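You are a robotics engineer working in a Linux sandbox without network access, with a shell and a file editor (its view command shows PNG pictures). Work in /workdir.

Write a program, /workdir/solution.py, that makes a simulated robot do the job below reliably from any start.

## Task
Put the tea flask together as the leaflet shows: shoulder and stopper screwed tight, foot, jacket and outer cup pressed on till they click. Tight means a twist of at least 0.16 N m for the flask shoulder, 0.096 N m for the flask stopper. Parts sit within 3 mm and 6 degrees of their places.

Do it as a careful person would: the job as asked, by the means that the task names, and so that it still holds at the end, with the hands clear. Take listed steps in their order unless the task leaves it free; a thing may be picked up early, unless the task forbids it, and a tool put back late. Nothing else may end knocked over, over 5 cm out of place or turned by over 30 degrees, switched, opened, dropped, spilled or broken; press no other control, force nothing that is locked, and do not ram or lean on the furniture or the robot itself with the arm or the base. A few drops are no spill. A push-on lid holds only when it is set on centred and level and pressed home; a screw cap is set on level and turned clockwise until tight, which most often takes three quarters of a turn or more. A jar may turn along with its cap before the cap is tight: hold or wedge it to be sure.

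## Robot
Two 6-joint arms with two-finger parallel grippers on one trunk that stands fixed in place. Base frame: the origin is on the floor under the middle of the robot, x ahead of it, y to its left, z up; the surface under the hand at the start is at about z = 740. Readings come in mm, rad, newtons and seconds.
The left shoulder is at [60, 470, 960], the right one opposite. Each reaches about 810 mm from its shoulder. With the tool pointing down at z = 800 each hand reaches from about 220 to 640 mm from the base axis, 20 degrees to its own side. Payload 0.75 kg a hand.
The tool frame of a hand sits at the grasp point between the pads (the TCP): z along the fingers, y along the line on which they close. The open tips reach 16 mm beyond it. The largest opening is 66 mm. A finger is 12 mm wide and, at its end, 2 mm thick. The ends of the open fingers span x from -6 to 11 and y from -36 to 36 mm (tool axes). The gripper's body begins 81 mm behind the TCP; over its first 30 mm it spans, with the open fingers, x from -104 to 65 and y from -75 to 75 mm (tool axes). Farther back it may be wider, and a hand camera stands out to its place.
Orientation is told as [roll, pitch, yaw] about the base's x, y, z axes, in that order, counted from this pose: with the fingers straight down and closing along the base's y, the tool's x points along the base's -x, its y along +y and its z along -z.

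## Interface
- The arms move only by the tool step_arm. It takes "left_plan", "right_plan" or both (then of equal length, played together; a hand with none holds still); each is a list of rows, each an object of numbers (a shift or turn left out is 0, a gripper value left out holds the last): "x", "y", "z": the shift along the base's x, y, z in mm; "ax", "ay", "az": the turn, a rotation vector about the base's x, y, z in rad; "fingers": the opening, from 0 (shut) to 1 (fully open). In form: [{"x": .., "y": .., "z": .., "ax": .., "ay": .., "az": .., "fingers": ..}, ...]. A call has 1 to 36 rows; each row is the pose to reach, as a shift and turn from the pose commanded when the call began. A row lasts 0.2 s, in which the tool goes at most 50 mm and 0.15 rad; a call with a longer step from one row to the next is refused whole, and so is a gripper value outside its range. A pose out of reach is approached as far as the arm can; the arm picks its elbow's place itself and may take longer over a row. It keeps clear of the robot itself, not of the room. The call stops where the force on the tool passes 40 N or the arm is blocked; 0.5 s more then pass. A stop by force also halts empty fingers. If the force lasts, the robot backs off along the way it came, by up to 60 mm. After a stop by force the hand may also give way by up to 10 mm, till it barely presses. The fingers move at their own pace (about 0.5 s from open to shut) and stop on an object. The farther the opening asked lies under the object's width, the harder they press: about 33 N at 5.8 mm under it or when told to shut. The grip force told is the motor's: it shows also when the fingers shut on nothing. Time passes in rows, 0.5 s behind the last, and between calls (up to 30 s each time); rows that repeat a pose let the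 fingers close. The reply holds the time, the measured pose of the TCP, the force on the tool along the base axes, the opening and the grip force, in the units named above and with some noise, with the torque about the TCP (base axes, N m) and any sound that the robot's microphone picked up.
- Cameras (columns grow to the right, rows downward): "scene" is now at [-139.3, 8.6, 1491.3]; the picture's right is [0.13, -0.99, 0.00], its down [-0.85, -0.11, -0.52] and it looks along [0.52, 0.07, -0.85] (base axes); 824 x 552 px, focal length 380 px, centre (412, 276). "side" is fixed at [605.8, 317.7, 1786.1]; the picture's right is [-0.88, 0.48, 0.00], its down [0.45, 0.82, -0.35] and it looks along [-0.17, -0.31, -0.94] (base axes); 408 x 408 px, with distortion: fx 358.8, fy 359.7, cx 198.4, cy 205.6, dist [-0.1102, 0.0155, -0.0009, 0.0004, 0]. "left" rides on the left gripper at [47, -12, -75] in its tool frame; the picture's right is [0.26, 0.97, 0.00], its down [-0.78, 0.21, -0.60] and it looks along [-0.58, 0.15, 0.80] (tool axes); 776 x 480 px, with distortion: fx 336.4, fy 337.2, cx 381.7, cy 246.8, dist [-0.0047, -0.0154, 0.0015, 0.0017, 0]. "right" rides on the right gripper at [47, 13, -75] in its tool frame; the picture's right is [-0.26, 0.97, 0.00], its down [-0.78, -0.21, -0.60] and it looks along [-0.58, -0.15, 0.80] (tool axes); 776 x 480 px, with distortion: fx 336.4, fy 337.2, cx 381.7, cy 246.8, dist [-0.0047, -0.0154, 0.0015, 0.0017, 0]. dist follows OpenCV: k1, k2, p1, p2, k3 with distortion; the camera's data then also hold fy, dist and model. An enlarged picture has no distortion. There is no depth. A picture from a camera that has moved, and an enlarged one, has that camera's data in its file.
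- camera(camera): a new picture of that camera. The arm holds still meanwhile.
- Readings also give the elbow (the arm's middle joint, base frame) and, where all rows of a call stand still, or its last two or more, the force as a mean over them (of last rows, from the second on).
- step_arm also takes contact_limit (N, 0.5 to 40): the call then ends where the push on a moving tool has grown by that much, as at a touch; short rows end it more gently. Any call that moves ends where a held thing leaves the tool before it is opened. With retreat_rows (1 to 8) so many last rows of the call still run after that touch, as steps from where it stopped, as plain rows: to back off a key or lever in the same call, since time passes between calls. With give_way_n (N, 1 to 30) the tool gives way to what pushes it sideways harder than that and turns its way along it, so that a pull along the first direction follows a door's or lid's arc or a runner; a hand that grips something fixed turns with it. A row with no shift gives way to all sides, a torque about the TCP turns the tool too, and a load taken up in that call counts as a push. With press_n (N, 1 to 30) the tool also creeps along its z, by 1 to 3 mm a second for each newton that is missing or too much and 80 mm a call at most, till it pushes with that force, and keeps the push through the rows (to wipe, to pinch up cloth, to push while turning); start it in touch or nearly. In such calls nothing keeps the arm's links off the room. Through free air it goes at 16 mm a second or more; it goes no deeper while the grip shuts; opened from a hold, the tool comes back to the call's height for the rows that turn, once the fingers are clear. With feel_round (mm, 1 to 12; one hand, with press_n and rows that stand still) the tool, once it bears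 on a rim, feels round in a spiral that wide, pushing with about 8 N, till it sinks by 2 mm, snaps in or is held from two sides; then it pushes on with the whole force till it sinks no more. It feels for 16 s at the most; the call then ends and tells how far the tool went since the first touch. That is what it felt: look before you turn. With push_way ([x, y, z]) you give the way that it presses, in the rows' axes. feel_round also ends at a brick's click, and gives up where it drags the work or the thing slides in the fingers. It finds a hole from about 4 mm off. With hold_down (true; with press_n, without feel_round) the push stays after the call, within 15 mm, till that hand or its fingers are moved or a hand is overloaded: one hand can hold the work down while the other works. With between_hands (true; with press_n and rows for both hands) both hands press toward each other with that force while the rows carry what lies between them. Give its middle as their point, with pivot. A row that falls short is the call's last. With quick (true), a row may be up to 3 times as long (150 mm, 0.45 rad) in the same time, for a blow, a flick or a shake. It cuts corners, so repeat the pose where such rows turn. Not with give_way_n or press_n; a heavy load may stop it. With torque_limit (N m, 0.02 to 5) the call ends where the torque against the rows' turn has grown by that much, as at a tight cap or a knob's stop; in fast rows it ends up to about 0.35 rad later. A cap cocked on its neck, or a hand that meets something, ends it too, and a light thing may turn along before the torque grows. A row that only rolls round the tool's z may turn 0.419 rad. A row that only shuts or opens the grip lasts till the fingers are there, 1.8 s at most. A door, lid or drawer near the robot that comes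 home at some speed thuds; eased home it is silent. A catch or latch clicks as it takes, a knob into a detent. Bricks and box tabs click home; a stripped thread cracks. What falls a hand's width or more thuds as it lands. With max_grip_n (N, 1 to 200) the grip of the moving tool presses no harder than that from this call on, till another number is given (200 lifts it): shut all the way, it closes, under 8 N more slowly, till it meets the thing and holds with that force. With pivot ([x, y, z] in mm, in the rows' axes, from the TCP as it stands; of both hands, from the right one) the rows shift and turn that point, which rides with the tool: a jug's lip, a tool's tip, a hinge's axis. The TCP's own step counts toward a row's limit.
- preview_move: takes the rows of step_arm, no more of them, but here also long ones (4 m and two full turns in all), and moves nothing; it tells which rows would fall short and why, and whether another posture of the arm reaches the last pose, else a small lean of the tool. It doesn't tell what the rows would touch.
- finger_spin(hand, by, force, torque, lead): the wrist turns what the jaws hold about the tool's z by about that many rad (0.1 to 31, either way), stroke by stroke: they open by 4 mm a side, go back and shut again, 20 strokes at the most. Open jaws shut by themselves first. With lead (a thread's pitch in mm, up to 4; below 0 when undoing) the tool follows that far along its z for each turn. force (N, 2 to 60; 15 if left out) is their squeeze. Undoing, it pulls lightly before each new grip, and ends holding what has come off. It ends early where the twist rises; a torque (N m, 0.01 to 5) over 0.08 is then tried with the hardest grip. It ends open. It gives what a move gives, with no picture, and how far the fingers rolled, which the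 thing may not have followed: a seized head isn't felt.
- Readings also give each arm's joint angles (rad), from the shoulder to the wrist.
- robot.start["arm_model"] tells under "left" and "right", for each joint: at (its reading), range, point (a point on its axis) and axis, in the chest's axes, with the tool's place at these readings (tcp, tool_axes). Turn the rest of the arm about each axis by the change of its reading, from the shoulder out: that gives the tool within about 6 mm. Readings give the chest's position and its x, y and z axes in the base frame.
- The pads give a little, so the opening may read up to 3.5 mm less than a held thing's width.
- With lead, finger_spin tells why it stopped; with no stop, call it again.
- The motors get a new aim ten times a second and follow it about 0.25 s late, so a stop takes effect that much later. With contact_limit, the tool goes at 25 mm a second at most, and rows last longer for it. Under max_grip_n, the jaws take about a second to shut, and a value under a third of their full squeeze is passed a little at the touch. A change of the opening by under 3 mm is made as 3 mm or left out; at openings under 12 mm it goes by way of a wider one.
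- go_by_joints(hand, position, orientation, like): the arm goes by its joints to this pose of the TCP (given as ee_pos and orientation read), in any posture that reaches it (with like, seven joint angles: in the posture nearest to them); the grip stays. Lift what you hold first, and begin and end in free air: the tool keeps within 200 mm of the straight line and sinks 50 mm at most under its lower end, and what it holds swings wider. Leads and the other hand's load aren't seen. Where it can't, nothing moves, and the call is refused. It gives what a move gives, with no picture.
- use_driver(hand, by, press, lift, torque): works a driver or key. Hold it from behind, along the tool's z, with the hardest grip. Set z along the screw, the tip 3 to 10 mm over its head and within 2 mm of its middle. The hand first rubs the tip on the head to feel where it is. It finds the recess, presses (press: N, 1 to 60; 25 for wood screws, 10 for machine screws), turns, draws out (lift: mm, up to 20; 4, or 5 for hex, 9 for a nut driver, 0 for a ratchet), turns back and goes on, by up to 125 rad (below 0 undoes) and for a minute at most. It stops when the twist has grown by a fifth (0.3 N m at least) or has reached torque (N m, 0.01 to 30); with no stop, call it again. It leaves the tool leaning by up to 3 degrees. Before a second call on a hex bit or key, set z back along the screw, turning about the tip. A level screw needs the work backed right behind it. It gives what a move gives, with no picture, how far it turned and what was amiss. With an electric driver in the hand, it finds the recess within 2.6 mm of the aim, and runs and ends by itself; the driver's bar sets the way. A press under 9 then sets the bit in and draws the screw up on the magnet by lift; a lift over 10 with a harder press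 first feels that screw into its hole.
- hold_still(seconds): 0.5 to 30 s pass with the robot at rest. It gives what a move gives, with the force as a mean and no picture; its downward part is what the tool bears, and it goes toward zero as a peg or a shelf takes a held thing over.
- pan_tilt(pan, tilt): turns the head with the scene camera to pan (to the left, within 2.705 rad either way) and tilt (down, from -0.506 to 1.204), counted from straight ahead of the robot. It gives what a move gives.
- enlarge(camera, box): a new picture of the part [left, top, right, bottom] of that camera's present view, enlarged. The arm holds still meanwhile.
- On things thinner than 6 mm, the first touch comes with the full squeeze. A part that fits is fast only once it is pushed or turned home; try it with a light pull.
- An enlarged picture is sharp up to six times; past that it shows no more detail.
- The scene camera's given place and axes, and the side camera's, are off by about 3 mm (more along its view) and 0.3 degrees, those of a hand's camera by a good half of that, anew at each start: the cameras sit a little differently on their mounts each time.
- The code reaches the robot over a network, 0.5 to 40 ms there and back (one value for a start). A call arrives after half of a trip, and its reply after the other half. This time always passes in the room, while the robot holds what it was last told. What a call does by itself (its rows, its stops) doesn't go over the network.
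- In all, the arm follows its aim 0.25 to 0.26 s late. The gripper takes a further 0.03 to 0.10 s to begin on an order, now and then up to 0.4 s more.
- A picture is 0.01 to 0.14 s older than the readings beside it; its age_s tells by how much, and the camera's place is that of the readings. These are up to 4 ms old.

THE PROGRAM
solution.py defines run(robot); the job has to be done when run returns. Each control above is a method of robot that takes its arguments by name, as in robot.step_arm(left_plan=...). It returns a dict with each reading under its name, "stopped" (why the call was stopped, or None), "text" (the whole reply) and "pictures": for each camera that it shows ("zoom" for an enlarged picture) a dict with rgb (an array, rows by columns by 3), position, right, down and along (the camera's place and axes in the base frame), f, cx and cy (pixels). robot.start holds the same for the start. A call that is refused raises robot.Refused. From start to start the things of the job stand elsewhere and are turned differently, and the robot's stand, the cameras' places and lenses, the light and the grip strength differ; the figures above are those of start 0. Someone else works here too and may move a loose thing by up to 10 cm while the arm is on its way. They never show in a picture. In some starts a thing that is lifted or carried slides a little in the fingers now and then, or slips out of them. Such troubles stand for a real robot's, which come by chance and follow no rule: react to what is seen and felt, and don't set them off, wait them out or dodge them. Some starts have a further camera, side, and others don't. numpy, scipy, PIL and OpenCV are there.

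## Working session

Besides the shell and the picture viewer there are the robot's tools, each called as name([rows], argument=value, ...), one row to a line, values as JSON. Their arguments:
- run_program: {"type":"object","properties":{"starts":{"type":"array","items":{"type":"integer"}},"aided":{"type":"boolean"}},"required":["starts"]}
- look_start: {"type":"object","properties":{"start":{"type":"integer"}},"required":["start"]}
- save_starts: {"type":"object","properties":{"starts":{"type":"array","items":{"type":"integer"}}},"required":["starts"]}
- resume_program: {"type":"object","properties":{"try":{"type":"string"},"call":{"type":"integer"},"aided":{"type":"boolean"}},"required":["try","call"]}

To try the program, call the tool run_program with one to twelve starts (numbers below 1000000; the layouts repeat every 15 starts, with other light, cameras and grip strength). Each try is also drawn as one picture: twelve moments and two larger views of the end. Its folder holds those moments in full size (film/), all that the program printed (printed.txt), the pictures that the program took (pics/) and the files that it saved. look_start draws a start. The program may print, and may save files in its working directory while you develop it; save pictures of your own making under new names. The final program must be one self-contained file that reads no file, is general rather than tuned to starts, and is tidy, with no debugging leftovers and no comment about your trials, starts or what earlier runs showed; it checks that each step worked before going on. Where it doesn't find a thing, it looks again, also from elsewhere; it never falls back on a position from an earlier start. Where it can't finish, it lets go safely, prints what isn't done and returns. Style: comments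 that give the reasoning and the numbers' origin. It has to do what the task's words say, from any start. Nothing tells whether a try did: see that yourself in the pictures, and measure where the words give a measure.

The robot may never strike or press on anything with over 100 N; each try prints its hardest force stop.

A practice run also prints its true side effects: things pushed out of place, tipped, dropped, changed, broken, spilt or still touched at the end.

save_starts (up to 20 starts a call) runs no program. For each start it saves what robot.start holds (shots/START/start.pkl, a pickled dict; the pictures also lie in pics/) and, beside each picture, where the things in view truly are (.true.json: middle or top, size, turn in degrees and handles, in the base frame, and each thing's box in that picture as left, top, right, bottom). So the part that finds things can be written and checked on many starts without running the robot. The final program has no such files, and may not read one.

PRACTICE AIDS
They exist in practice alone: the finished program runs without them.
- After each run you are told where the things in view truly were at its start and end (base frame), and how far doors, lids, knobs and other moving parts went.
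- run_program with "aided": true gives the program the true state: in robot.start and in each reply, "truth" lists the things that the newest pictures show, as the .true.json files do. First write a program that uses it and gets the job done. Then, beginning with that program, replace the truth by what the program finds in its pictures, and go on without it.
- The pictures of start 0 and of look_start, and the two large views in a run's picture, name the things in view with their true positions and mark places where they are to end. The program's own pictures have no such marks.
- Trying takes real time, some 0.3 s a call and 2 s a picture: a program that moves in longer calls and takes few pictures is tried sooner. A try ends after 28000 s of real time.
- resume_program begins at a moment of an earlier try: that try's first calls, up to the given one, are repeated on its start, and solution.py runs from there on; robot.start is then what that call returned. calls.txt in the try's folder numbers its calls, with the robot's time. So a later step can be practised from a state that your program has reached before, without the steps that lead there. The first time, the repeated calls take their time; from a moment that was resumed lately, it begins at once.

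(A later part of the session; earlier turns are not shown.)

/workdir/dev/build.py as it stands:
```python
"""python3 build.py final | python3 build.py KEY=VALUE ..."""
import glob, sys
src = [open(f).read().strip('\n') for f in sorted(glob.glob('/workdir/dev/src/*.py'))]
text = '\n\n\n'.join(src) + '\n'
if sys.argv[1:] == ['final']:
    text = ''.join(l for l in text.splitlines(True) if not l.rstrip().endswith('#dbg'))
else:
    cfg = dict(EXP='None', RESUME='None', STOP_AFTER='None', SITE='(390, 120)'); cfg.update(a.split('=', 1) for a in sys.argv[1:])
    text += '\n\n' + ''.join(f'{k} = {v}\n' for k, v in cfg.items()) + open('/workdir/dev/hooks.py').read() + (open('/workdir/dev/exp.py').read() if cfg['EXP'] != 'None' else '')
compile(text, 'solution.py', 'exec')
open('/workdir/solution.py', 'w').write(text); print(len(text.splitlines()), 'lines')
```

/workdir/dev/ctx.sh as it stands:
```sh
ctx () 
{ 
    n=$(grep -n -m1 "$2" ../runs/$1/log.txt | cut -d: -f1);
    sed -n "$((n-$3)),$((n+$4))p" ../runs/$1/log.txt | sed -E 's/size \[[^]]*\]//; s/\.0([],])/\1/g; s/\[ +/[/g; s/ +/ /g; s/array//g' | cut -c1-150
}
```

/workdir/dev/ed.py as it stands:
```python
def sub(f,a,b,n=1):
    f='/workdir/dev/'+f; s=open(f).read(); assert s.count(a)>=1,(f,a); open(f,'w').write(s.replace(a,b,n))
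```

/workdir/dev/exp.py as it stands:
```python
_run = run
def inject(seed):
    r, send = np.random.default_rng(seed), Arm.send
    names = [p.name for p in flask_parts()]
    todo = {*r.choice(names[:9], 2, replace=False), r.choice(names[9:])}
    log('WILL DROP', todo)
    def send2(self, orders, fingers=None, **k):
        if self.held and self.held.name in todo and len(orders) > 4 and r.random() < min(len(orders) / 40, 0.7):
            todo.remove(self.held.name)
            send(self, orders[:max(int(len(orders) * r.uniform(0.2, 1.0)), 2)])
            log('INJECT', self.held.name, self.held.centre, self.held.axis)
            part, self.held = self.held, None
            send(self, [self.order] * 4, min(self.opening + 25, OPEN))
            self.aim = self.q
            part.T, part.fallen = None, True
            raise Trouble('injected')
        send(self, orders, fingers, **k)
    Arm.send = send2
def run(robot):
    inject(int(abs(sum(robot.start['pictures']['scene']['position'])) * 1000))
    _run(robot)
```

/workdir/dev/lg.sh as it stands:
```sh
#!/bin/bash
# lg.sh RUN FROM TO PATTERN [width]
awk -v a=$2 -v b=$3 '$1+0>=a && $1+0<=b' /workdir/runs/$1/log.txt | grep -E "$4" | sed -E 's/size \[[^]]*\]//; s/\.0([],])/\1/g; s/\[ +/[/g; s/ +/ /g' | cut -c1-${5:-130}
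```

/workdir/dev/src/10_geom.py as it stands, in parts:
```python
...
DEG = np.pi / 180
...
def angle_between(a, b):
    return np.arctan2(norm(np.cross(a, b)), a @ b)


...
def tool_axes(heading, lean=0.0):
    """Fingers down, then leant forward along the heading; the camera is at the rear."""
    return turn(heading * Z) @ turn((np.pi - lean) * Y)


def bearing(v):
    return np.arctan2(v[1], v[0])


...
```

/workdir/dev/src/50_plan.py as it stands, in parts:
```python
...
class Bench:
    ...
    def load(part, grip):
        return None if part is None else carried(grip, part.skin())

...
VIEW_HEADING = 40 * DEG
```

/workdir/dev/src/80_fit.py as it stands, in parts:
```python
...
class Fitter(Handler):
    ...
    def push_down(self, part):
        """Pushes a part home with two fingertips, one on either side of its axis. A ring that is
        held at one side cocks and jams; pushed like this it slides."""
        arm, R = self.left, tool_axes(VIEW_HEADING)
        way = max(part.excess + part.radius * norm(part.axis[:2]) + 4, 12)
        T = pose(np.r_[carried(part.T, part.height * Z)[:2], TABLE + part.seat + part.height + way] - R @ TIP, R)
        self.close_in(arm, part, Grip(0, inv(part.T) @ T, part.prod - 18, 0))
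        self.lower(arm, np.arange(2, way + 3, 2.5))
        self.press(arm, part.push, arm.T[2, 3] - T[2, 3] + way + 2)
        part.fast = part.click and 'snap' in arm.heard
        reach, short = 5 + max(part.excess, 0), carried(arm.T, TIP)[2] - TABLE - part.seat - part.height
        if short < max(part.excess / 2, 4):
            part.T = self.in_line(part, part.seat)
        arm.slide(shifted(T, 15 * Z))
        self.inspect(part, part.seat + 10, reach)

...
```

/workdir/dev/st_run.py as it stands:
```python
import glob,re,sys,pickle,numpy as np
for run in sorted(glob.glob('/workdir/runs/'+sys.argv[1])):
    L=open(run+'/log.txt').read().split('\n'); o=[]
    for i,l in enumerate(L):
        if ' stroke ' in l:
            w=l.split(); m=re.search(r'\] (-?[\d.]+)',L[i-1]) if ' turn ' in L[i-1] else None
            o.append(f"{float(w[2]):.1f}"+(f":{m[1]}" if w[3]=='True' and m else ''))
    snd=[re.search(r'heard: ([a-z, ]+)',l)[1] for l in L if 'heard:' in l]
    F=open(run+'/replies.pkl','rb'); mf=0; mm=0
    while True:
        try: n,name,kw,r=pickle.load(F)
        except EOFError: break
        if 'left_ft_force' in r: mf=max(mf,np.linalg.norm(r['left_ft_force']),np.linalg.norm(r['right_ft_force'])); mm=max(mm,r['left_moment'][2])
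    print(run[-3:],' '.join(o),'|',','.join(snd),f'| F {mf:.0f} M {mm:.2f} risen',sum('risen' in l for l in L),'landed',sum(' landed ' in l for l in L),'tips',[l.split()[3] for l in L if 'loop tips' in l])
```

```bash
cd /workdir/dev && python3 st_run.py '040*'; source ctx.sh; ctx 040_start133 TROUBLE 14 1 | cut -c1-150
```

```text
130 4.4 5.0:0.44 0.1:0.76 4.4 5.0:0.32 0.0:0.42 | snap,snap,snap | F 34 M 0.76 risen 0 landed 11 tips ['0.47']
133 4.2 5.3:0.41 0.2:0.50 4.4 5.0:0.46 0.0:0.48 | snap,snap,snap | F 32 M 0.50 risen 0 landed 12 tips ['0.19']
135 4.4 5.0:0.50 0.1:0.55 4.4 5.0:0.34 0.0:0.44 | snap,snap,snap | F 35 M 0.55 risen 1 landed 11 tips ['0.77']
187 ==== checkpoint cushion sim 288.6 real 236 cpu 48
194 sight left cushion [-7.15 0.06 -1.52] [0.05 -1.95 0.08] support 1.00
194 miss 43.00 [1.05 -1.65 -1.60] 1.87
194 miss 14.00 [1.05 -1.65 -30.60] 1.87
197 sight left cushion [-4.25 0.27 -1.20] [-0.04 -0.40 0.09] support 0.97
197 miss 14.00 [4.01 -0.80 -1.25] 0.20
201 sight left cushion [-2.27 0.11 -0.61] [-0.05 -0.28 0.04] support 0.99
201 miss 14.00 [1.66 0.51 -0.05] 0.05
201 miss 0 [1.66 0.51 -14.05] 0.05
203 sight left cushion [-2.75 0.54 -0.54] [-0.01 -0.22 0.13] support 0.98
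203 miss 0 [2.43 0.18 0.44] 0.10
208 sight left cushion [-0.67 -0.05 -0.35] [-0.07 -0.20 -0.00] support 0.99
208 miss 0 [1.28 -0.30 -0.28] 0.37
209 !! step_arm [] stopped in row 1 (left hand): the held thing left the tool; the commanded pose is now the measured one
209 TROUBLE cushion the left arm did not get there: stopped in row 1 (left hand): the held thing left the tool; the commanded pose is now the measured
221 flask [-0.37 0.10] [-0.47 0.05] [0.91 0.86]
```

```bash
cd /workdir/dev && grep -nE "TROUBLE|seated\? gasket|landed gasket|checkpoint gasket|checkpoint strainer" ../runs/040_start135/log.txt | sed -E 's/size \[[^]]*\]//' | cut -c1-150; grep -l "out of reach" ../runs/03[1-8]*/log.txt; grep -h "TROUBLE.*out of reach" ../runs/03[1-8]*/log.txt
```

```text
292:425 ==== checkpoint gasket sim 705.8 real 612 cpu 110
345:510 landed gasket 15.96 TRUE [327.0, 86.0, 943.0]  tilt 7 yaw -159.0 z [935.0, 951.0]
355:514 seated? gasket 0.30 14.30 20.36 False TRUE [326.0, 87.0, 939.0]  tilt 20 yaw -159.0 z [926.0, 952.0]
378:539 seated? gasket 0.30 13.52 17.06 False TRUE [326.0, 87.0, 938.0]  tilt 17 yaw -159.0 z [925.0, 951.0]
399:562 seated? gasket 0.27 13.43 16.94 False TRUE [326.0, 87.0, 938.0]  tilt 17 yaw -159.0 z [925.0, 951.0]
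423:588 seated? gasket 0.45 12.90 16.28 False TRUE [326.0, 88.0, 938.0]  tilt 16 yaw -160.0 z [925.0, 950.0]
424:588 TROUBLE gasket the gasket does not sit as it should
426:604 ==== checkpoint gasket sim 1020.5 real 972 cpu 185
428:608 seated? gasket 0.45 13.12 16.84 False TRUE [326.0, 88.0, 938.0]  tilt 16 yaw -160.0 z [925.0, 950.0]
456:640 seated? gasket 0.85 0.34 0.26 False TRUE [327.0, 88.0, 925.0]  tilt 0 yaw -159.0 z [920.0, 930.0]
457:640 ==== checkpoint strainer sim 1082.4 real 1069 cpu 192
480:681 TROUBLE strainer the strainer is not where it was
483:693 ==== checkpoint strainer sim 1172.6 real 1143 cpu 216
../runs/032_start105/log.txt
../runs/035_start205/log.txt
../runs/035_start207/log.txt
../runs/036_start218/log.txt
../runs/038_start115/log.txt
897 TROUBLE shoulder the left arm did not get there: out of reach
902 TROUBLE shoulder the left arm did not get there: out of reach
915 TROUBLE stopper the left arm did not get there: out of reach
963 TROUBLE stopper the left arm did not get there: out of reach
737 TROUBLE shoulder the left arm did not get there: out of reach
```

```bash
cd /workdir/dev && ./lg.sh 040_start135 500 545 . 120; echo ...; ./lg.sh 040_start135 608 640 . 120
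```

```text
503 inspect gasket flask [-0.01 0.02] host [-0.24 0.06] loose [0.08 -0.20 -0.55] [-0.50 0.12 -0.00] cam [0.02 0.05 0.21]
503 line 204 [-0.56 -0.26 -1.07] 0.66 [4.16 -8.87 0.66]
504 lower 0.93 [-0.30 -0.12 -0.76] [0.56 -2.02 3.04]
505 lower 2.73 [-0.19 -0.41 -0.15] [-0.29 0.03 1.72]
506 lower 4.53 [0.30 -0.57 0.84] [0.66 -2.64 5.68]
507 lower 6.33 [0.19 -0.09 -0.25] [0.58 -1.91 3.97]
508 lower 8.13 [0.20 -0.20 0.64] [-0.35 0.26 2.82]
510 inspect gasket flask [0.08 -0.01] host [-0.09 -0.01] loose [0.46 0.52 0.49] [0.11 -2.61 0.04] cam [0.15 0.19 0.12] [
510 landed gasket 15.96 TRUE [327, 86, 943] tilt 7 yaw -159.0 z [935, 951]
514 hung [-2.74 1.80 -4.53] 23.80 [0.41 102.00 0.64 21.00]
514 hung [0.87 -2.36 -3.29] 23.47 [0.41 72.00 0.50 13.00]
514 hung [0.90 -0.99 1.34] 31.19 [0.51 90.00 0.56 34.00]
514 hung [3.09 -3.17 -1.33] 25.12 [0.54 114.00 0.59 42.00]
514 hung [3.38 -1.46 -0.29] 20.20 [0.96 133.00 0.96 37.00]
514 hung [1.50 2.89 -0.21] 20.15 [0.96 132.00 0.96 38.00]
514 hung [-2.43 4.98 -1.66] 17.21 [0.60 124.00 0.76 36.00]
514 hung [-3.46 0.06 -5.32] 27.59 [0.43 123.00 0.64 22.00]
514 inspect gasket flask [0.27 -0.19] host [-0.30 -0.27] loose [3.81 -1.36 -0.54] [6.69 5.93 3.11] cam [-0.40 -0.20 -0.2
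514 seated? gasket 0.30 14.30 20.36 False TRUE [326, 87, 939] tilt 20 yaw -159.0 z [926, 952]
517 sight left gasket [-2.57 -2.96 -1.14] [0.84 -0.29 0.64] support 0.89
517 miss 35 [2.27 0.91 -0.08] 0.66
517 miss 6 [2.27 0.91 -29.08] 0.66
519 sight left gasket [0.56 0.04 0.07] [0.05 -0.04 0.27] support 0.84
519 miss 6 [-0.56 0.17 -0.78] 0.19
519 miss 0 [-0.56 0.17 -6.78] 0.19
521 sight left gasket [0.01 0.21 0.11] [0.00 0.10 0.12] support 0.85
521 miss 0 [-0.89 0.20 -0.32] 0.11
522 lower 2.00 [-0.31 0.41 -0.22] [1.10 -1.02 2.43]
523 lower 4.50 [0.01 0.08 1.39] [0.99 -0.94 2.78]
524 lower 7.00 [-0.40 0.26 0.27] [1.17 -1.29 2.87]
525 lower 9.50 [0.10 -0.25 1.46] [1.35 -1.72 4.34]
526 lower 12.00 [0.58 -0.84 3.34] [1.21 -1.25 7.21]
528 press 3.50 [0.79 0.04 -0.17] [1.21 -1.29 5.91]
529 press 7.00 [0.52 0.31 -1.52] [-0.46 2.29 7.82]
530 press 7.00 [0.53 0.31 -1.62] [1.25 -0.89 9.61]
531 press 10.50 [0.13 0.50 -2.02] [3.22 -3.38 18.98]
532 press 14.00 [0.04 0.59 -2.20] [-0.88 2.33 16.02]
533 press 17.50 [0.30 0.50 -2.22] [1.00 -0.88 19.86]
534 press 21.00 [0.41 0.50 -2.41] [0.78 0.25 24.50]
535 press 24.50 [0.51 0.50 -2.51] [3.19 -3.55 30.68]
539 inspect gasket flask [0.04 -0.17] host [-0.43 -0.38] loose [-0.12 0.58 -0.69] [1.68 4.58 1.20] cam [-0.12 -0.18 -0.3
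539 seated? gasket 0.30 13.52 17.06 False TRUE [326, 87, 938] tilt 17 yaw -159.0 z [925, 951]
542 sight left gasket [-1.29 -3.31 -1.54] [0.91 -0.23 0.72] support 0.90
542 miss 35 [1.09 0.67 -0.09] 0.94
542 miss 6 [1.09 0.67 -29.09] 0.94
544 sight left gasket [0.09 -0.16 -0.10] [0.13 0.10 0.18] support 0.87
544 miss 6 [-0.46 -0.88 -0.90] 0.23
544 miss 0 [-0.46 -0.88 -6.90] 0.23
...
608 inspect gasket flask [0.32 0.00] host [-0.07 0.07] loose [-0.22 -0.11 0.21] [0.32 -0.45 0.01] cam [-2.25 2.01 -0.91]
608 seated? gasket 0.45 13.12 16.84 False TRUE [326, 88, 938] tilt 16 yaw -160.0 z [925, 950]
612 sight left gasket [-2.36 -2.80 -1.47] [0.97 -0.26 -0.24] support 0.90
612 miss 35 [2.25 -0.69 1.37] 0.94
612 miss 6 [2.25 -0.69 -27.63] 0.94
615 sight left gasket [0.45 -0.21 -0.15] [0.12 -0.06 0.32] support 0.87
615 miss 6 [0.04 -0.93 -0.00] 0.30
615 miss 0 [0.04 -0.93 -6.00] 0.30
617 sight left gasket [0.07 0.15 -0.04] [-0.04 0.08 0.10] support 0.88
617 miss 0 [0.19 -0.47 -0.39] 0.18
618 lower 2.00 [-0.03 -0.16 0.94] [0.64 -1.63 2.87]
619 lower 4.50 [-0.21 0.48 -0.54] [0.52 -0.67 2.47]
620 lower 7.00 [-0.02 -0.41 0.94] [0.80 -1.28 2.90]
621 lower 9.50 [-0.13 -0.22 1.33] [0.79 -1.27 2.92]
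622 lower 12.00 [0.08 -0.45 1.63] [0.91 -1.64 4.85]
623 lower 14.50 [0.67 -1.14 4.00] [0.98 -1.79 8.60]
625 press 3.50 [0.46 -0.53 -0.19] [-2.07 2.78 4.99]
626 press 7.00 [0.26 -0.43 -0.29] [0.20 -0.45 8.74]
627 press 10.50 [0.26 -0.33 -0.49] [0.12 -0.44 13.92]
628 press 14.00 [0.26 -0.11 -0.79] [0.12 -0.87 16.59]
629 press 17.50 [1.04 1.31 -6.81] [2.01 -1.78 16.02]
630 press 17.50 [0.94 1.10 -8.82] [2.48 -2.80 19.02]
631 press 17.50 [0.84 1.27 -10.71] [3.45 -3.47 19.72]
632 press 17.50 [0.94 1.37 -11.93] [2.33 -2.41 19.08]
633 press 17.50 [0.92 1.28 -14.15] [1.94 -2.31 19.44]
634 press 17.50 [1.42 0.17 -14.18] [4.53 -5.05 27.29]
635 press 21.00 [1.12 0.76 -14.47] [1.71 -1.43 29.82]
636 press 24.50 [1.12 0.66 -14.57] [3.55 -4.39 31.56]
640 inspect gasket flask [-0.49 0.43] host [-0.37 -0.12] loose [-0.73 0.03 0.34] [-0.38 0.40 -0.00] cam [0.33 0.26 -0.27
640 seated? gasket 0.85 0.34 0.26 False TRUE [327, 88, 925] tilt 0 yaw -159.0 z [920, 930]
640 ==== checkpoint strainer sim 1082.4 real 1069 cpu 192
```

```bash
cd /workdir/dev && ./lg.sh 040_start133 150 300 'ferry|locate|found|sight|miss|TROUBLE|gripped' 130 | tail -52; source ctx.sh; ctx 038_start115 "TROUBLE.*reach" 5 1 | cut -c1-150
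```

```text
150 sight left foot [-0.80 0.33 -0.60] [-0.18 -0.14 0.02] support 0.92
150 miss 16.00 [1.34 0.89 1.16] 0.53
150 miss 0 [1.34 0.89 -14.84] 0.53
155 sight left foot [-0.27 0.05 -0.44] [-0.01 0.03 -0.00] support 0.93
155 miss 0 [0.24 -0.54 1.07] 0.17
156 gripped foot 51.20 52.60
194 sight left cushion [-7.15 0.06 -1.52] [0.05 -1.95 0.08] support 1.00
194 miss 43.00 [1.05 -1.65 -1.60] 1.87
194 miss 14.00 [1.05 -1.65 -30.60] 1.87
197 sight left cushion [-4.25 0.27 -1.20] [-0.04 -0.40 0.09] support 0.97
197 miss 14.00 [4.01 -0.80 -1.25] 0.20
201 sight left cushion [-2.27 0.11 -0.61] [-0.05 -0.28 0.04] support 0.99
201 miss 14.00 [1.66 0.51 -0.05] 0.05
201 miss 0 [1.66 0.51 -14.05] 0.05
203 sight left cushion [-2.75 0.54 -0.54] [-0.01 -0.22 0.13] support 0.98
203 miss 0 [2.43 0.18 0.44] 0.10
208 sight left cushion [-0.67 -0.05 -0.35] [-0.07 -0.20 -0.00] support 0.99
208 miss 0 [1.28 -0.30 -0.28] 0.37
209 TROUBLE cushion the left arm did not get there: stopped in row 1 (left hand): the held thing left the tool; the commanded pose
226 sight left cushion [-7.13 -0.48 -2.14] [0.04 -2.07 -0.05] support 1.00
226 miss 43.00 [5.61 -1.00 -0.45] 1.19
226 miss 14.00 [5.61 -1.00 -29.45] 1.19
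229 sight left cushion [-4.50 0.77 -0.93] [-0.16 -0.24 0.18] support 0.97
229 miss 14.00 [4.61 0.85 0.67] 0.21
232 sight left cushion [-1.88 -0.08 -0.54] [0.01 -0.43 0.00] support 0.98
232 miss 14.00 [1.69 -0.38 -0.18] 0.18
232 miss 0 [1.69 -0.38 -14.18] 0.18
235 sight left cushion [-2.66 0.27 -0.48] [-0.06 -0.14 0.08] support 0.98
235 miss 0 [1.86 -0.52 -1.17] 0.16
241 sight left cushion [-1.64 0.27 -0.04] [0.01 -0.22 0.07] support 0.99
241 miss 0 [-1.30 -0.17 -3.21] 0.55
247 sight left cushion [-1.52 0.09 -0.04] [-0.04 -0.07 0.03] support 0.99
247 miss 0 [-5.56 0.57 -9.31] 0.78
253 sight left cushion [-0.96 -0.01 -0.04] [0.02 -0.10 0.01] support 0.99
253 miss 0 [-8.30 0.28 -12.01] 1.24
259 sight left cushion [0.34 0.04 -0.02] [0.04 -0.04 0.00] support 0.99
259 miss 0 [-6.57 0.83 -9.75] 1.12
265 sight left cushion [0.72 0.01 -0.29] [-0.06 -0.06 -0.01] support 0.99
265 TROUBLE cushion the hand does not get round the cushion
278 ferry cushion left lean 37.00 [708.71 398.16 752.00] -> [580.00 548.00 740.00]
282 sight left cushion [-4.91 2.79 -2.07] [-0.38 -1.86 -0.42] support 1.00
282 miss 43.00 [4.45 -1.83 -1.68] 1.49
282 miss 14.00 [4.45 -1.83 -30.68] 1.49
287 sight left cushion [-2.27 -0.14 -0.57] [0.22 -0.33 -0.40] support 0.98
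287 miss 14.00 [2.18 -1.97 0.99] 0.25
289 sight left cushion [-0.37 0.03 -0.23] [-0.07 -0.03 -0.06] support 0.99
289 miss 14.00 [0.95 -0.87 0.64] 0.21
289 miss 0 [0.95 -0.87 -13.36] 0.21
294 sight left cushion [-1.11 -0.07 -0.15] [0.03 -0.09 -0.18] support 0.98
294 miss 0 [1.31 -0.62 0.29] 0.14
295 gripped cushion 36.80 39.60
732 miss 0 [-2.30 1.36 1.09] 0.30
734 sight left shoulder [-0.15 0.17 -0.10] [0.07 0.10 0.01] support 0.84
734 miss 0 [-0.78 0.47 -0.86] 0.44
736 turn 0.06 [-2.98 2.59 0.35] 0.70 
737 !! step_arm ["left hand out of reach, approached as far as the arm can: row 1 (row 1: the arm can't take that pose from this posture; short by 0.0
737 TROUBLE shoulder the left arm did not get there: out of reach
755 flask [-0.48 -1.22] [-0.50 -1.31] [0.75 0.93]
```

```bash
cd /workdir/runs && for r in 031* 032* 035* 036* 038* 040*; do echo -n "$r: "; grep "seated? gasket" $r/log.txt | awk '{printf "%s/%s° ", $5,$6}'; echo -n " | loop "; grep "seated? loop" $r/log.txt | awk '{printf "%s/%s° ", $5,$6}'; echo; done | sed -E 's/\.[0-9]+//g; s/_start//' | paste - - | column -t -s$'\t' | cut -c1-170; grep -h "out of reach, appr" 03[2-8]*/log.txt | cut -c1-260 | head -3
```

```text
897   !! step_arm ['left hand out of reach, approached as far as the arm can: row 6 (row 6: the arm would meet the other arm; short by 10.0 mm and 0.052 rad)'] None
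900   !! step_arm ['left hand out of reach, approached as far as the arm can: row 1 (row 1: the arm would meet the other arm; short by 10.0 mm and 0.017 rad)'] None
902   !! step_arm ['left hand out of reach, approached as far as the arm can: row 5 (row 5: the arm would meet the other arm; short by 33.0 mm and 0.105 rad)'] Nonebash: column: command not found
```

```bash
cd /workdir/runs && for r in 031* 032* 035* 036* 038* 040*; do echo -n "$r: "; grep "seated? gasket" $r/log.txt | awk '{printf "%s/%s ", $5,$6}'; echo -n "L "; grep "seated? loop" $r/log.txt | awk '{printf "%s/%s ", $5,$6}'; echo; done | sed -E 's/\.[0-9]+//g; s/_start/-/' | paste -d'|' - - - | cut -c1-190; grep -H "out of reach, appr" 03[2-8]*/log.txt | sed -E 's/\/log.txt//; s/!! step_arm.*can: row//' | cut -c1-190
```

```text
031-101: 18/2 -0/0 L -0/0 |031-102: 17/4 -0/0 L -0/0 |031-103: 16/6 -0/0 L 0/0 
031-104: 17/3 -0/0 L -0/0 |031-105: 14/3 -1/2 L -0/0 |031-106: 17/4 -0/0 L -0/0 
031-107: 18/2 -0/0 L -0/0 |031-108: 17/2 -0/0 L -0/0 |031-109: 18/2 -0/0 L -1/0 
031-110: 18/3 -0/0 L 0/0 |031-111: 17/2 -0/0 L -0/0 |031-112: 17/4 -0/0 L -0/0 
032-105: 1/0 L |035-203: L |035-204: L 
035-205: 18/4 -0/0 L -0/0 |035-206: 17/4 -0/0 L -0/0 |035-207: 17/3 -0/0 L -0/0 
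035-208: L |035-209: 17/4 -0/0 L 0/0 |035-210: 17/5 -0/0 L -0/0 
036-211: 17/4 -0/0 L -0/0 |036-212: 17/4 -0/0 L -0/0 |036-213: L 
036-214: 18/2 -0/0 L -0/0 |036-215: 17/2 -0/0 L 0/0 |036-216: L 
036-217: 17/3 -0/0 L -0/0 |036-218: 16/4 0/0 L 16/11 16/11 16/11 16/12 15/11 16/12 16/12 15/12 15/12 15/13 15/13 -0/0 |036-219: 18/3 -0/0 L -0/0 
036-220: L |038-113: 17/5 -0/0 L -0/0 |038-114: 18/4 -0/0 L -0/0 
038-115: 16/5 -0/0 L -0/0 |038-116: 18/3 -0/0 L -0/0 |038-117: 17/4 -0/0 L -0/0 
038-118: 17/4 -0/0 L 0/0 |038-119: 17/2 -0/0 L -0/0 |038-120: 18/1 -0/0 L -0/0 
038-121: 18/1 -0/0 L -0/0 |038-122: 17/1 -0/0 L -0/1 |038-123: 18/3 -0/0 L -0/0 
038-124: 12/31 17/2 -0/0 L -0/0 |040-130: 17/6 -0/0 L -0/0 |040-133: 17/5 -0/0 L -0/0 
040-135: 14/20 13/17 13/16 12/16 13/16 0/0 L -0/1 ||
032_start105:897    6 (row 6: the arm would meet the other arm; short by 10.0 mm and 0.052 rad)'] None
032_start105:900    1 (row 1: the arm would meet the other arm; short by 10.0 mm and 0.017 rad)'] None
032_start105:902    5 (row 5: the arm would meet the other arm; short by 33.0 mm and 0.105 rad)'] None
035_start205:915    1 (row 1: the arm can't take that pose from this posture; short by 0.0 mm and 0.052 rad)"] None
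035_start205:963    1 (row 1: the arm can't take that pose from this posture; short by 0.0 mm and 0.07 rad)"] None
035_start207:806    8 (row 8: joint 5 at its end (1 is at the shoulder); short by 7.0 mm and 0.0 rad)'] None
036_start218:898    9 (row 9: joint 5 at its end (1 is at the shoulder); short by 5.0 mm and 0.0 rad)'] None
038_start115:737    1 (row 1: the arm can't take that pose from this posture; short by 0.0 mm and 0.052 rad)"] None
```

```bash
cd /workdir/dev && python3 - <<'E'
from ed import sub
sub('src/80_fit.py','''        arm, R = self.left, tool_axes(VIEW_HEADING)
        way = max(''','''        arm, R = self.left, tool_axes(VIEW_HEADING)
        # One that is cocked already comes level only under a push on its high side.
        if angle_between(part.axis, Z) > 8 * DEG:
            R = tool_axes(VIEW_HEADING + (bearing(part.axis) - VIEW_HEADING) % np.pi - np.pi / 2)
        way = max(''')
E
cp ../runs/040_start135/ck_gasket.pkl ck_x.pkl; python3 - <<'E'
import pickle,numpy as np
S=pickle.load(open('/workdir/dev/ck_x.pkl','rb')); a=S['parts']['gasket'][:3,2]; print(S['calls'], a, np.degrees(np.arctan2(a[1],a[0])))
E
python3 build.py "RESUME='/workdir/dev/ck_x.pkl'" "STOP_AFTER='gasket'"; ./lg.sh 040_start130 0 2000 ' turn |stroke' 70 | head -20
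```

```text
604 [-0.23169671 -0.15784641  0.95989642] -145.73484137888232
2450 lines
656 stroke 4.44 False 2.89 TRUE [381, 138, 936] tilt 0 yaw 180.0 z [90
697 turn 4.64 [-0.41 0.90 -3.13] 0.17 TRUE [381, 140, 934] tilt 0 yaw 
698 turn 4.67 [4.99 -4.52 0.02] 0.15 TRUE [382, 139, 934] tilt 0 yaw -
699 turn 4.70 [-0.40 0.71 -3.38] 0.16 TRUE [381, 140, 934] tilt 0 yaw 
700 turn 4.73 [6.16 -4.95 0.27] 0.21 TRUE [381, 139, 933] tilt 0 yaw -
701 turn 4.76 [0.05 -0.22 -2.35] 0.25 TRUE [381, 139, 933] tilt 0 yaw 
702 turn 4.79 [-1.10 2.05 -3.71] 0.23 TRUE [381, 140, 933] tilt 0 yaw 
703 turn 4.82 [4.77 -3.30 0.03] 0.27 TRUE [381, 139, 933] tilt 0 yaw -
704 turn 4.85 [0.42 0.36 -2.86] 0.29 TRUE [381, 139, 933] tilt 0 yaw -
705 turn 4.88 [1.69 -0.98 -0.52] 0.28 TRUE [381, 139, 933] tilt 0 yaw 
706 turn 4.91 [2.25 -2.71 -0.09] 0.32 TRUE [381, 139, 933] tilt 0 yaw 
707 turn 4.94 [2.84 -2.80 -0.24] 0.32 TRUE [381, 139, 933] tilt 0 yaw 
708 turn 4.97 [-0.94 1.31 -2.86] 0.32 TRUE [381, 139, 933] tilt 0 yaw 
709 turn 5.00 [0.60 -0.57 -2.08] 0.31 TRUE [381, 139, 933] tilt 0 yaw 
710 turn 5.03 [-1.58 0.85 -2.81] 0.44 TRUE [381, 139, 933] tilt 0 yaw 
711 stroke 5.03 True 0.00 TRUE [382, 139, 933] tilt 0 yaw -106.0 z [90
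721 turn 0.03 [-5.11 3.37 -0.09] 0.39 TRUE [382, 139, 933] tilt 0 yaw 
722 turn 0.06 [-3.98 1.65 0.91] 0.76 TRUE [382, 139, 933] tilt 0 yaw -
723 stroke 0.06 True 0.00 TRUE [382, 139, 933] tilt 0 yaw -106.0 z [90
854 stroke 4.44 False 4.18 TRUE [380, 138, 968] tilt 1 yaw 132.0 z [95
```

resume_program(try="040_start135", call=604, aided=true)

```text
start 135: the program ran to its end; ended at 1228 s after 122 calls; force stops 0; side effects: none; picture: runs/041_start135/film.png
truly, at the start (base frame, mm): flask boot middle [537.0, 70.0, 746.0], turned 22.0 degrees; liner cushion middle [631.0, 151.0, 752.0], turned -52.0 degrees; steel liner middle [375.0, 269.0, 764.0], turned -146.0 degrees; carry loop middle [457.0, -291.0, 748.0], turned 63.0 degrees; neck gasket middle [393.0, -18.0, 745.0], turned 147.0 degrees; tea strainer middle [522.0, -10.0, 767.0], turned -5.0 degrees; inner cup middle [449.0, -174.0, 764.0], turned 50.0 degrees; flask foot middle [537.0, 203.0, 755.0], turned -169.0 degrees; flask jacket middle [277.0, 268.0, 772.0], turned 101.0 degrees; flask shoulder middle [291.0, -50.0, 767.0], turned 9.0 degrees; flask stopper middle [609.0, -89.0, 753.0], turned -34.0 degrees; outer cup middle [377.0, 471.0, 766.0], turned -74.0 degrees; liner block middle [610.0, 290.0, 752.0], turned -90.0 degrees
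truly, at the end (base frame, mm): flask boot middle [328.0, 88.0, 746.0], turned -34.0 degrees; liner cushion middle [328.0, 88.0, 772.0], turned 23.0 degrees; steel liner middle [327.0, 88.0, 855.0], turned -43.0 degrees; carry loop middle [338.0, 98.0, 890.0], turned 45.0 degrees; neck gasket middle [326.0, 88.0, 938.0], turned -160.0 degrees; tea strainer middle [522.0, -10.0, 767.0], turned -5.0 degrees; inner cup middle [449.0, -174.0, 764.0], turned 50.0 degrees; flask foot middle [328.0, 88.0, 759.0], turned -93.0 degrees; flask jacket middle [328.0, 88.0, 839.0], turned 107.0 degrees; flask shoulder middle [291.0, -50.0, 767.0], turned 9.0 degrees; flask stopper middle [609.0, -89.0, 753.0], turned -34.0 degrees; outer cup middle [377.0, 471.0, 766.0], turned -74.0 degrees
gasket: the left arm cannot reach there
gasket: the left arm cannot reach there
gasket: the left arm cannot reach there
gasket: the left arm cannot reach there
gasket: the left arm cannot reach there
gasket: the left arm cannot reach there
gasket: the left arm cannot reach there
gasket: the left arm cannot reach there
Not put in: gasket, strainer, shoulder, stopper, inner cup, outer cup
```

```bash
cd /workdir/dev && python3 - <<'E'
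from ed import sub
sub('src/80_fit.py','''tool_axes(VIEW_HEADING + (bearing(part.axis) - VIEW_HEADING) % np.pi - np.pi / 2)''','''tool_axes(bearing(part.axis) % np.pi - np.pi / 2)''')
E
python3 build.py "RESUME='/workdir/dev/ck_x.pkl'" "STOP_AFTER='gasket'"
```

```text
2450 lines
```

resume_program(try="040_start135", call=604, aided=true)

```text
start 135: the program ran to its end; ended at 1101 s after 45 calls; force stops 0; side effects: none; picture: runs/042_start135/film.png
truly, at the start (base frame, mm): flask boot middle [537.0, 70.0, 746.0], turned 22.0 degrees; liner cushion middle [631.0, 151.0, 752.0], turned -52.0 degrees; steel liner middle [375.0, 269.0, 764.0], turned -146.0 degrees; carry loop middle [457.0, -291.0, 748.0], turned 63.0 degrees; neck gasket middle [393.0, -18.0, 745.0], turned 147.0 degrees; tea strainer middle [522.0, -10.0, 767.0], turned -5.0 degrees; inner cup middle [449.0, -174.0, 764.0], turned 50.0 degrees; flask foot middle [537.0, 203.0, 755.0], turned -169.0 degrees; flask jacket middle [277.0, 268.0, 772.0], turned 101.0 degrees; flask shoulder middle [291.0, -50.0, 767.0], turned 9.0 degrees; flask stopper middle [609.0, -89.0, 753.0], turned -34.0 degrees; outer cup middle [377.0, 471.0, 766.0], turned -74.0 degrees; liner block middle [610.0, 290.0, 752.0], turned -90.0 degrees
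truly, at the end (base frame, mm): flask boot middle [327.0, 88.0, 746.0], turned -34.0 degrees; steel liner middle [326.0, 87.0, 855.0], turned -43.0 degrees; carry loop middle [337.0, 98.0, 890.0], turned 45.0 degrees; neck gasket middle [326.0, 88.0, 925.0], turned -160.0 degrees; tea strainer middle [522.0, -10.0, 767.0], turned -5.0 degrees; inner cup middle [449.0, -174.0, 764.0], turned 50.0 degrees; flask foot middle [327.0, 88.0, 759.0], turned -93.0 degrees; flask jacket middle [327.0, 88.0, 839.0], turned 107.0 degrees; flask shoulder middle [291.0, -50.0, 767.0], turned 9.0 degrees; flask stopper middle [609.0, -89.0, 753.0], turned -34.0 degrees; outer cup middle [377.0, 471.0, 766.0], turned -74.0 degrees
Not put in: strainer, shoulder, stopper, inner cup, outer cup
```

```bash
cd /workdir/dev && ./lg.sh 042_start135 0 2000 'seated|press|sight|TROUBLE' 110
```

```text
608 seated? gasket 0.45 13.06 16.78 False TRUE [326, 88, 938] tilt 16 yaw -160.0 z [925, 950]
612 sight left gasket [-2.83 -4.08 -0.25] [1.06 -0.34 0.22] support 0.91
614 sight left gasket [-0.17 0.43 0.28] [0.01 0.11 0.03] support 0.88
616 sight left gasket [0.21 0.15 0.15] [-0.03 -0.05 0.10] support 0.88
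621 press 3.50 [0.87 0.18 -2.77] [3.05 -2.04 9.61]
622 press 3.50 [0.98 0.06 -2.97] [2.73 -2.36 10.39]
623 press 7.00 [0.97 0.86 -5.77] [3.28 -2.10 10.28]
624 press 7.00 [0.66 1.14 -8.18] [3.85 -2.23 9.74]
625 press 7.00 [1.16 0.63 -8.29] [2.32 -1.56 12.65]
626 press 10.50 [0.88 0.52 -8.40] [0.82 0.91 13.97]
627 press 14.00 [0.88 0.51 -8.59] [1.94 -0.27 17.62]
628 press 17.50 [0.57 0.71 -11.41] [1.86 -0.47 18.26]
629 press 17.50 [0.38 0.79 -12.91] [3.84 -2.67 20.39]
630 press 17.50 [0.46 1.02 -14.43] [3.00 -2.46 19.96]
631 press 17.50 [0.45 1.01 -15.66] [3.24 -2.86 20.09]
632 press 17.50 [0.43 0.84 -17.88] [2.20 -1.05 19.19]
633 press 17.50 [0.94 0.32 -18.10] [4.38 -3.56 27.40]
634 press 21.00 [0.85 0.47 -18.17] [2.72 -2.03 28.30]
635 press 24.50 [0.77 0.44 -18.15] [4.13 -3.37 34.31]
639 seated? gasket 1.06 -0.04 0.66 False TRUE [326, 88, 925] tilt 0 yaw -160.0 z [920, 930]
```

```bash
cd /workdir/dev && cp -r src bak/src_043 && python3 build.py
```

```text
2450 lines
```

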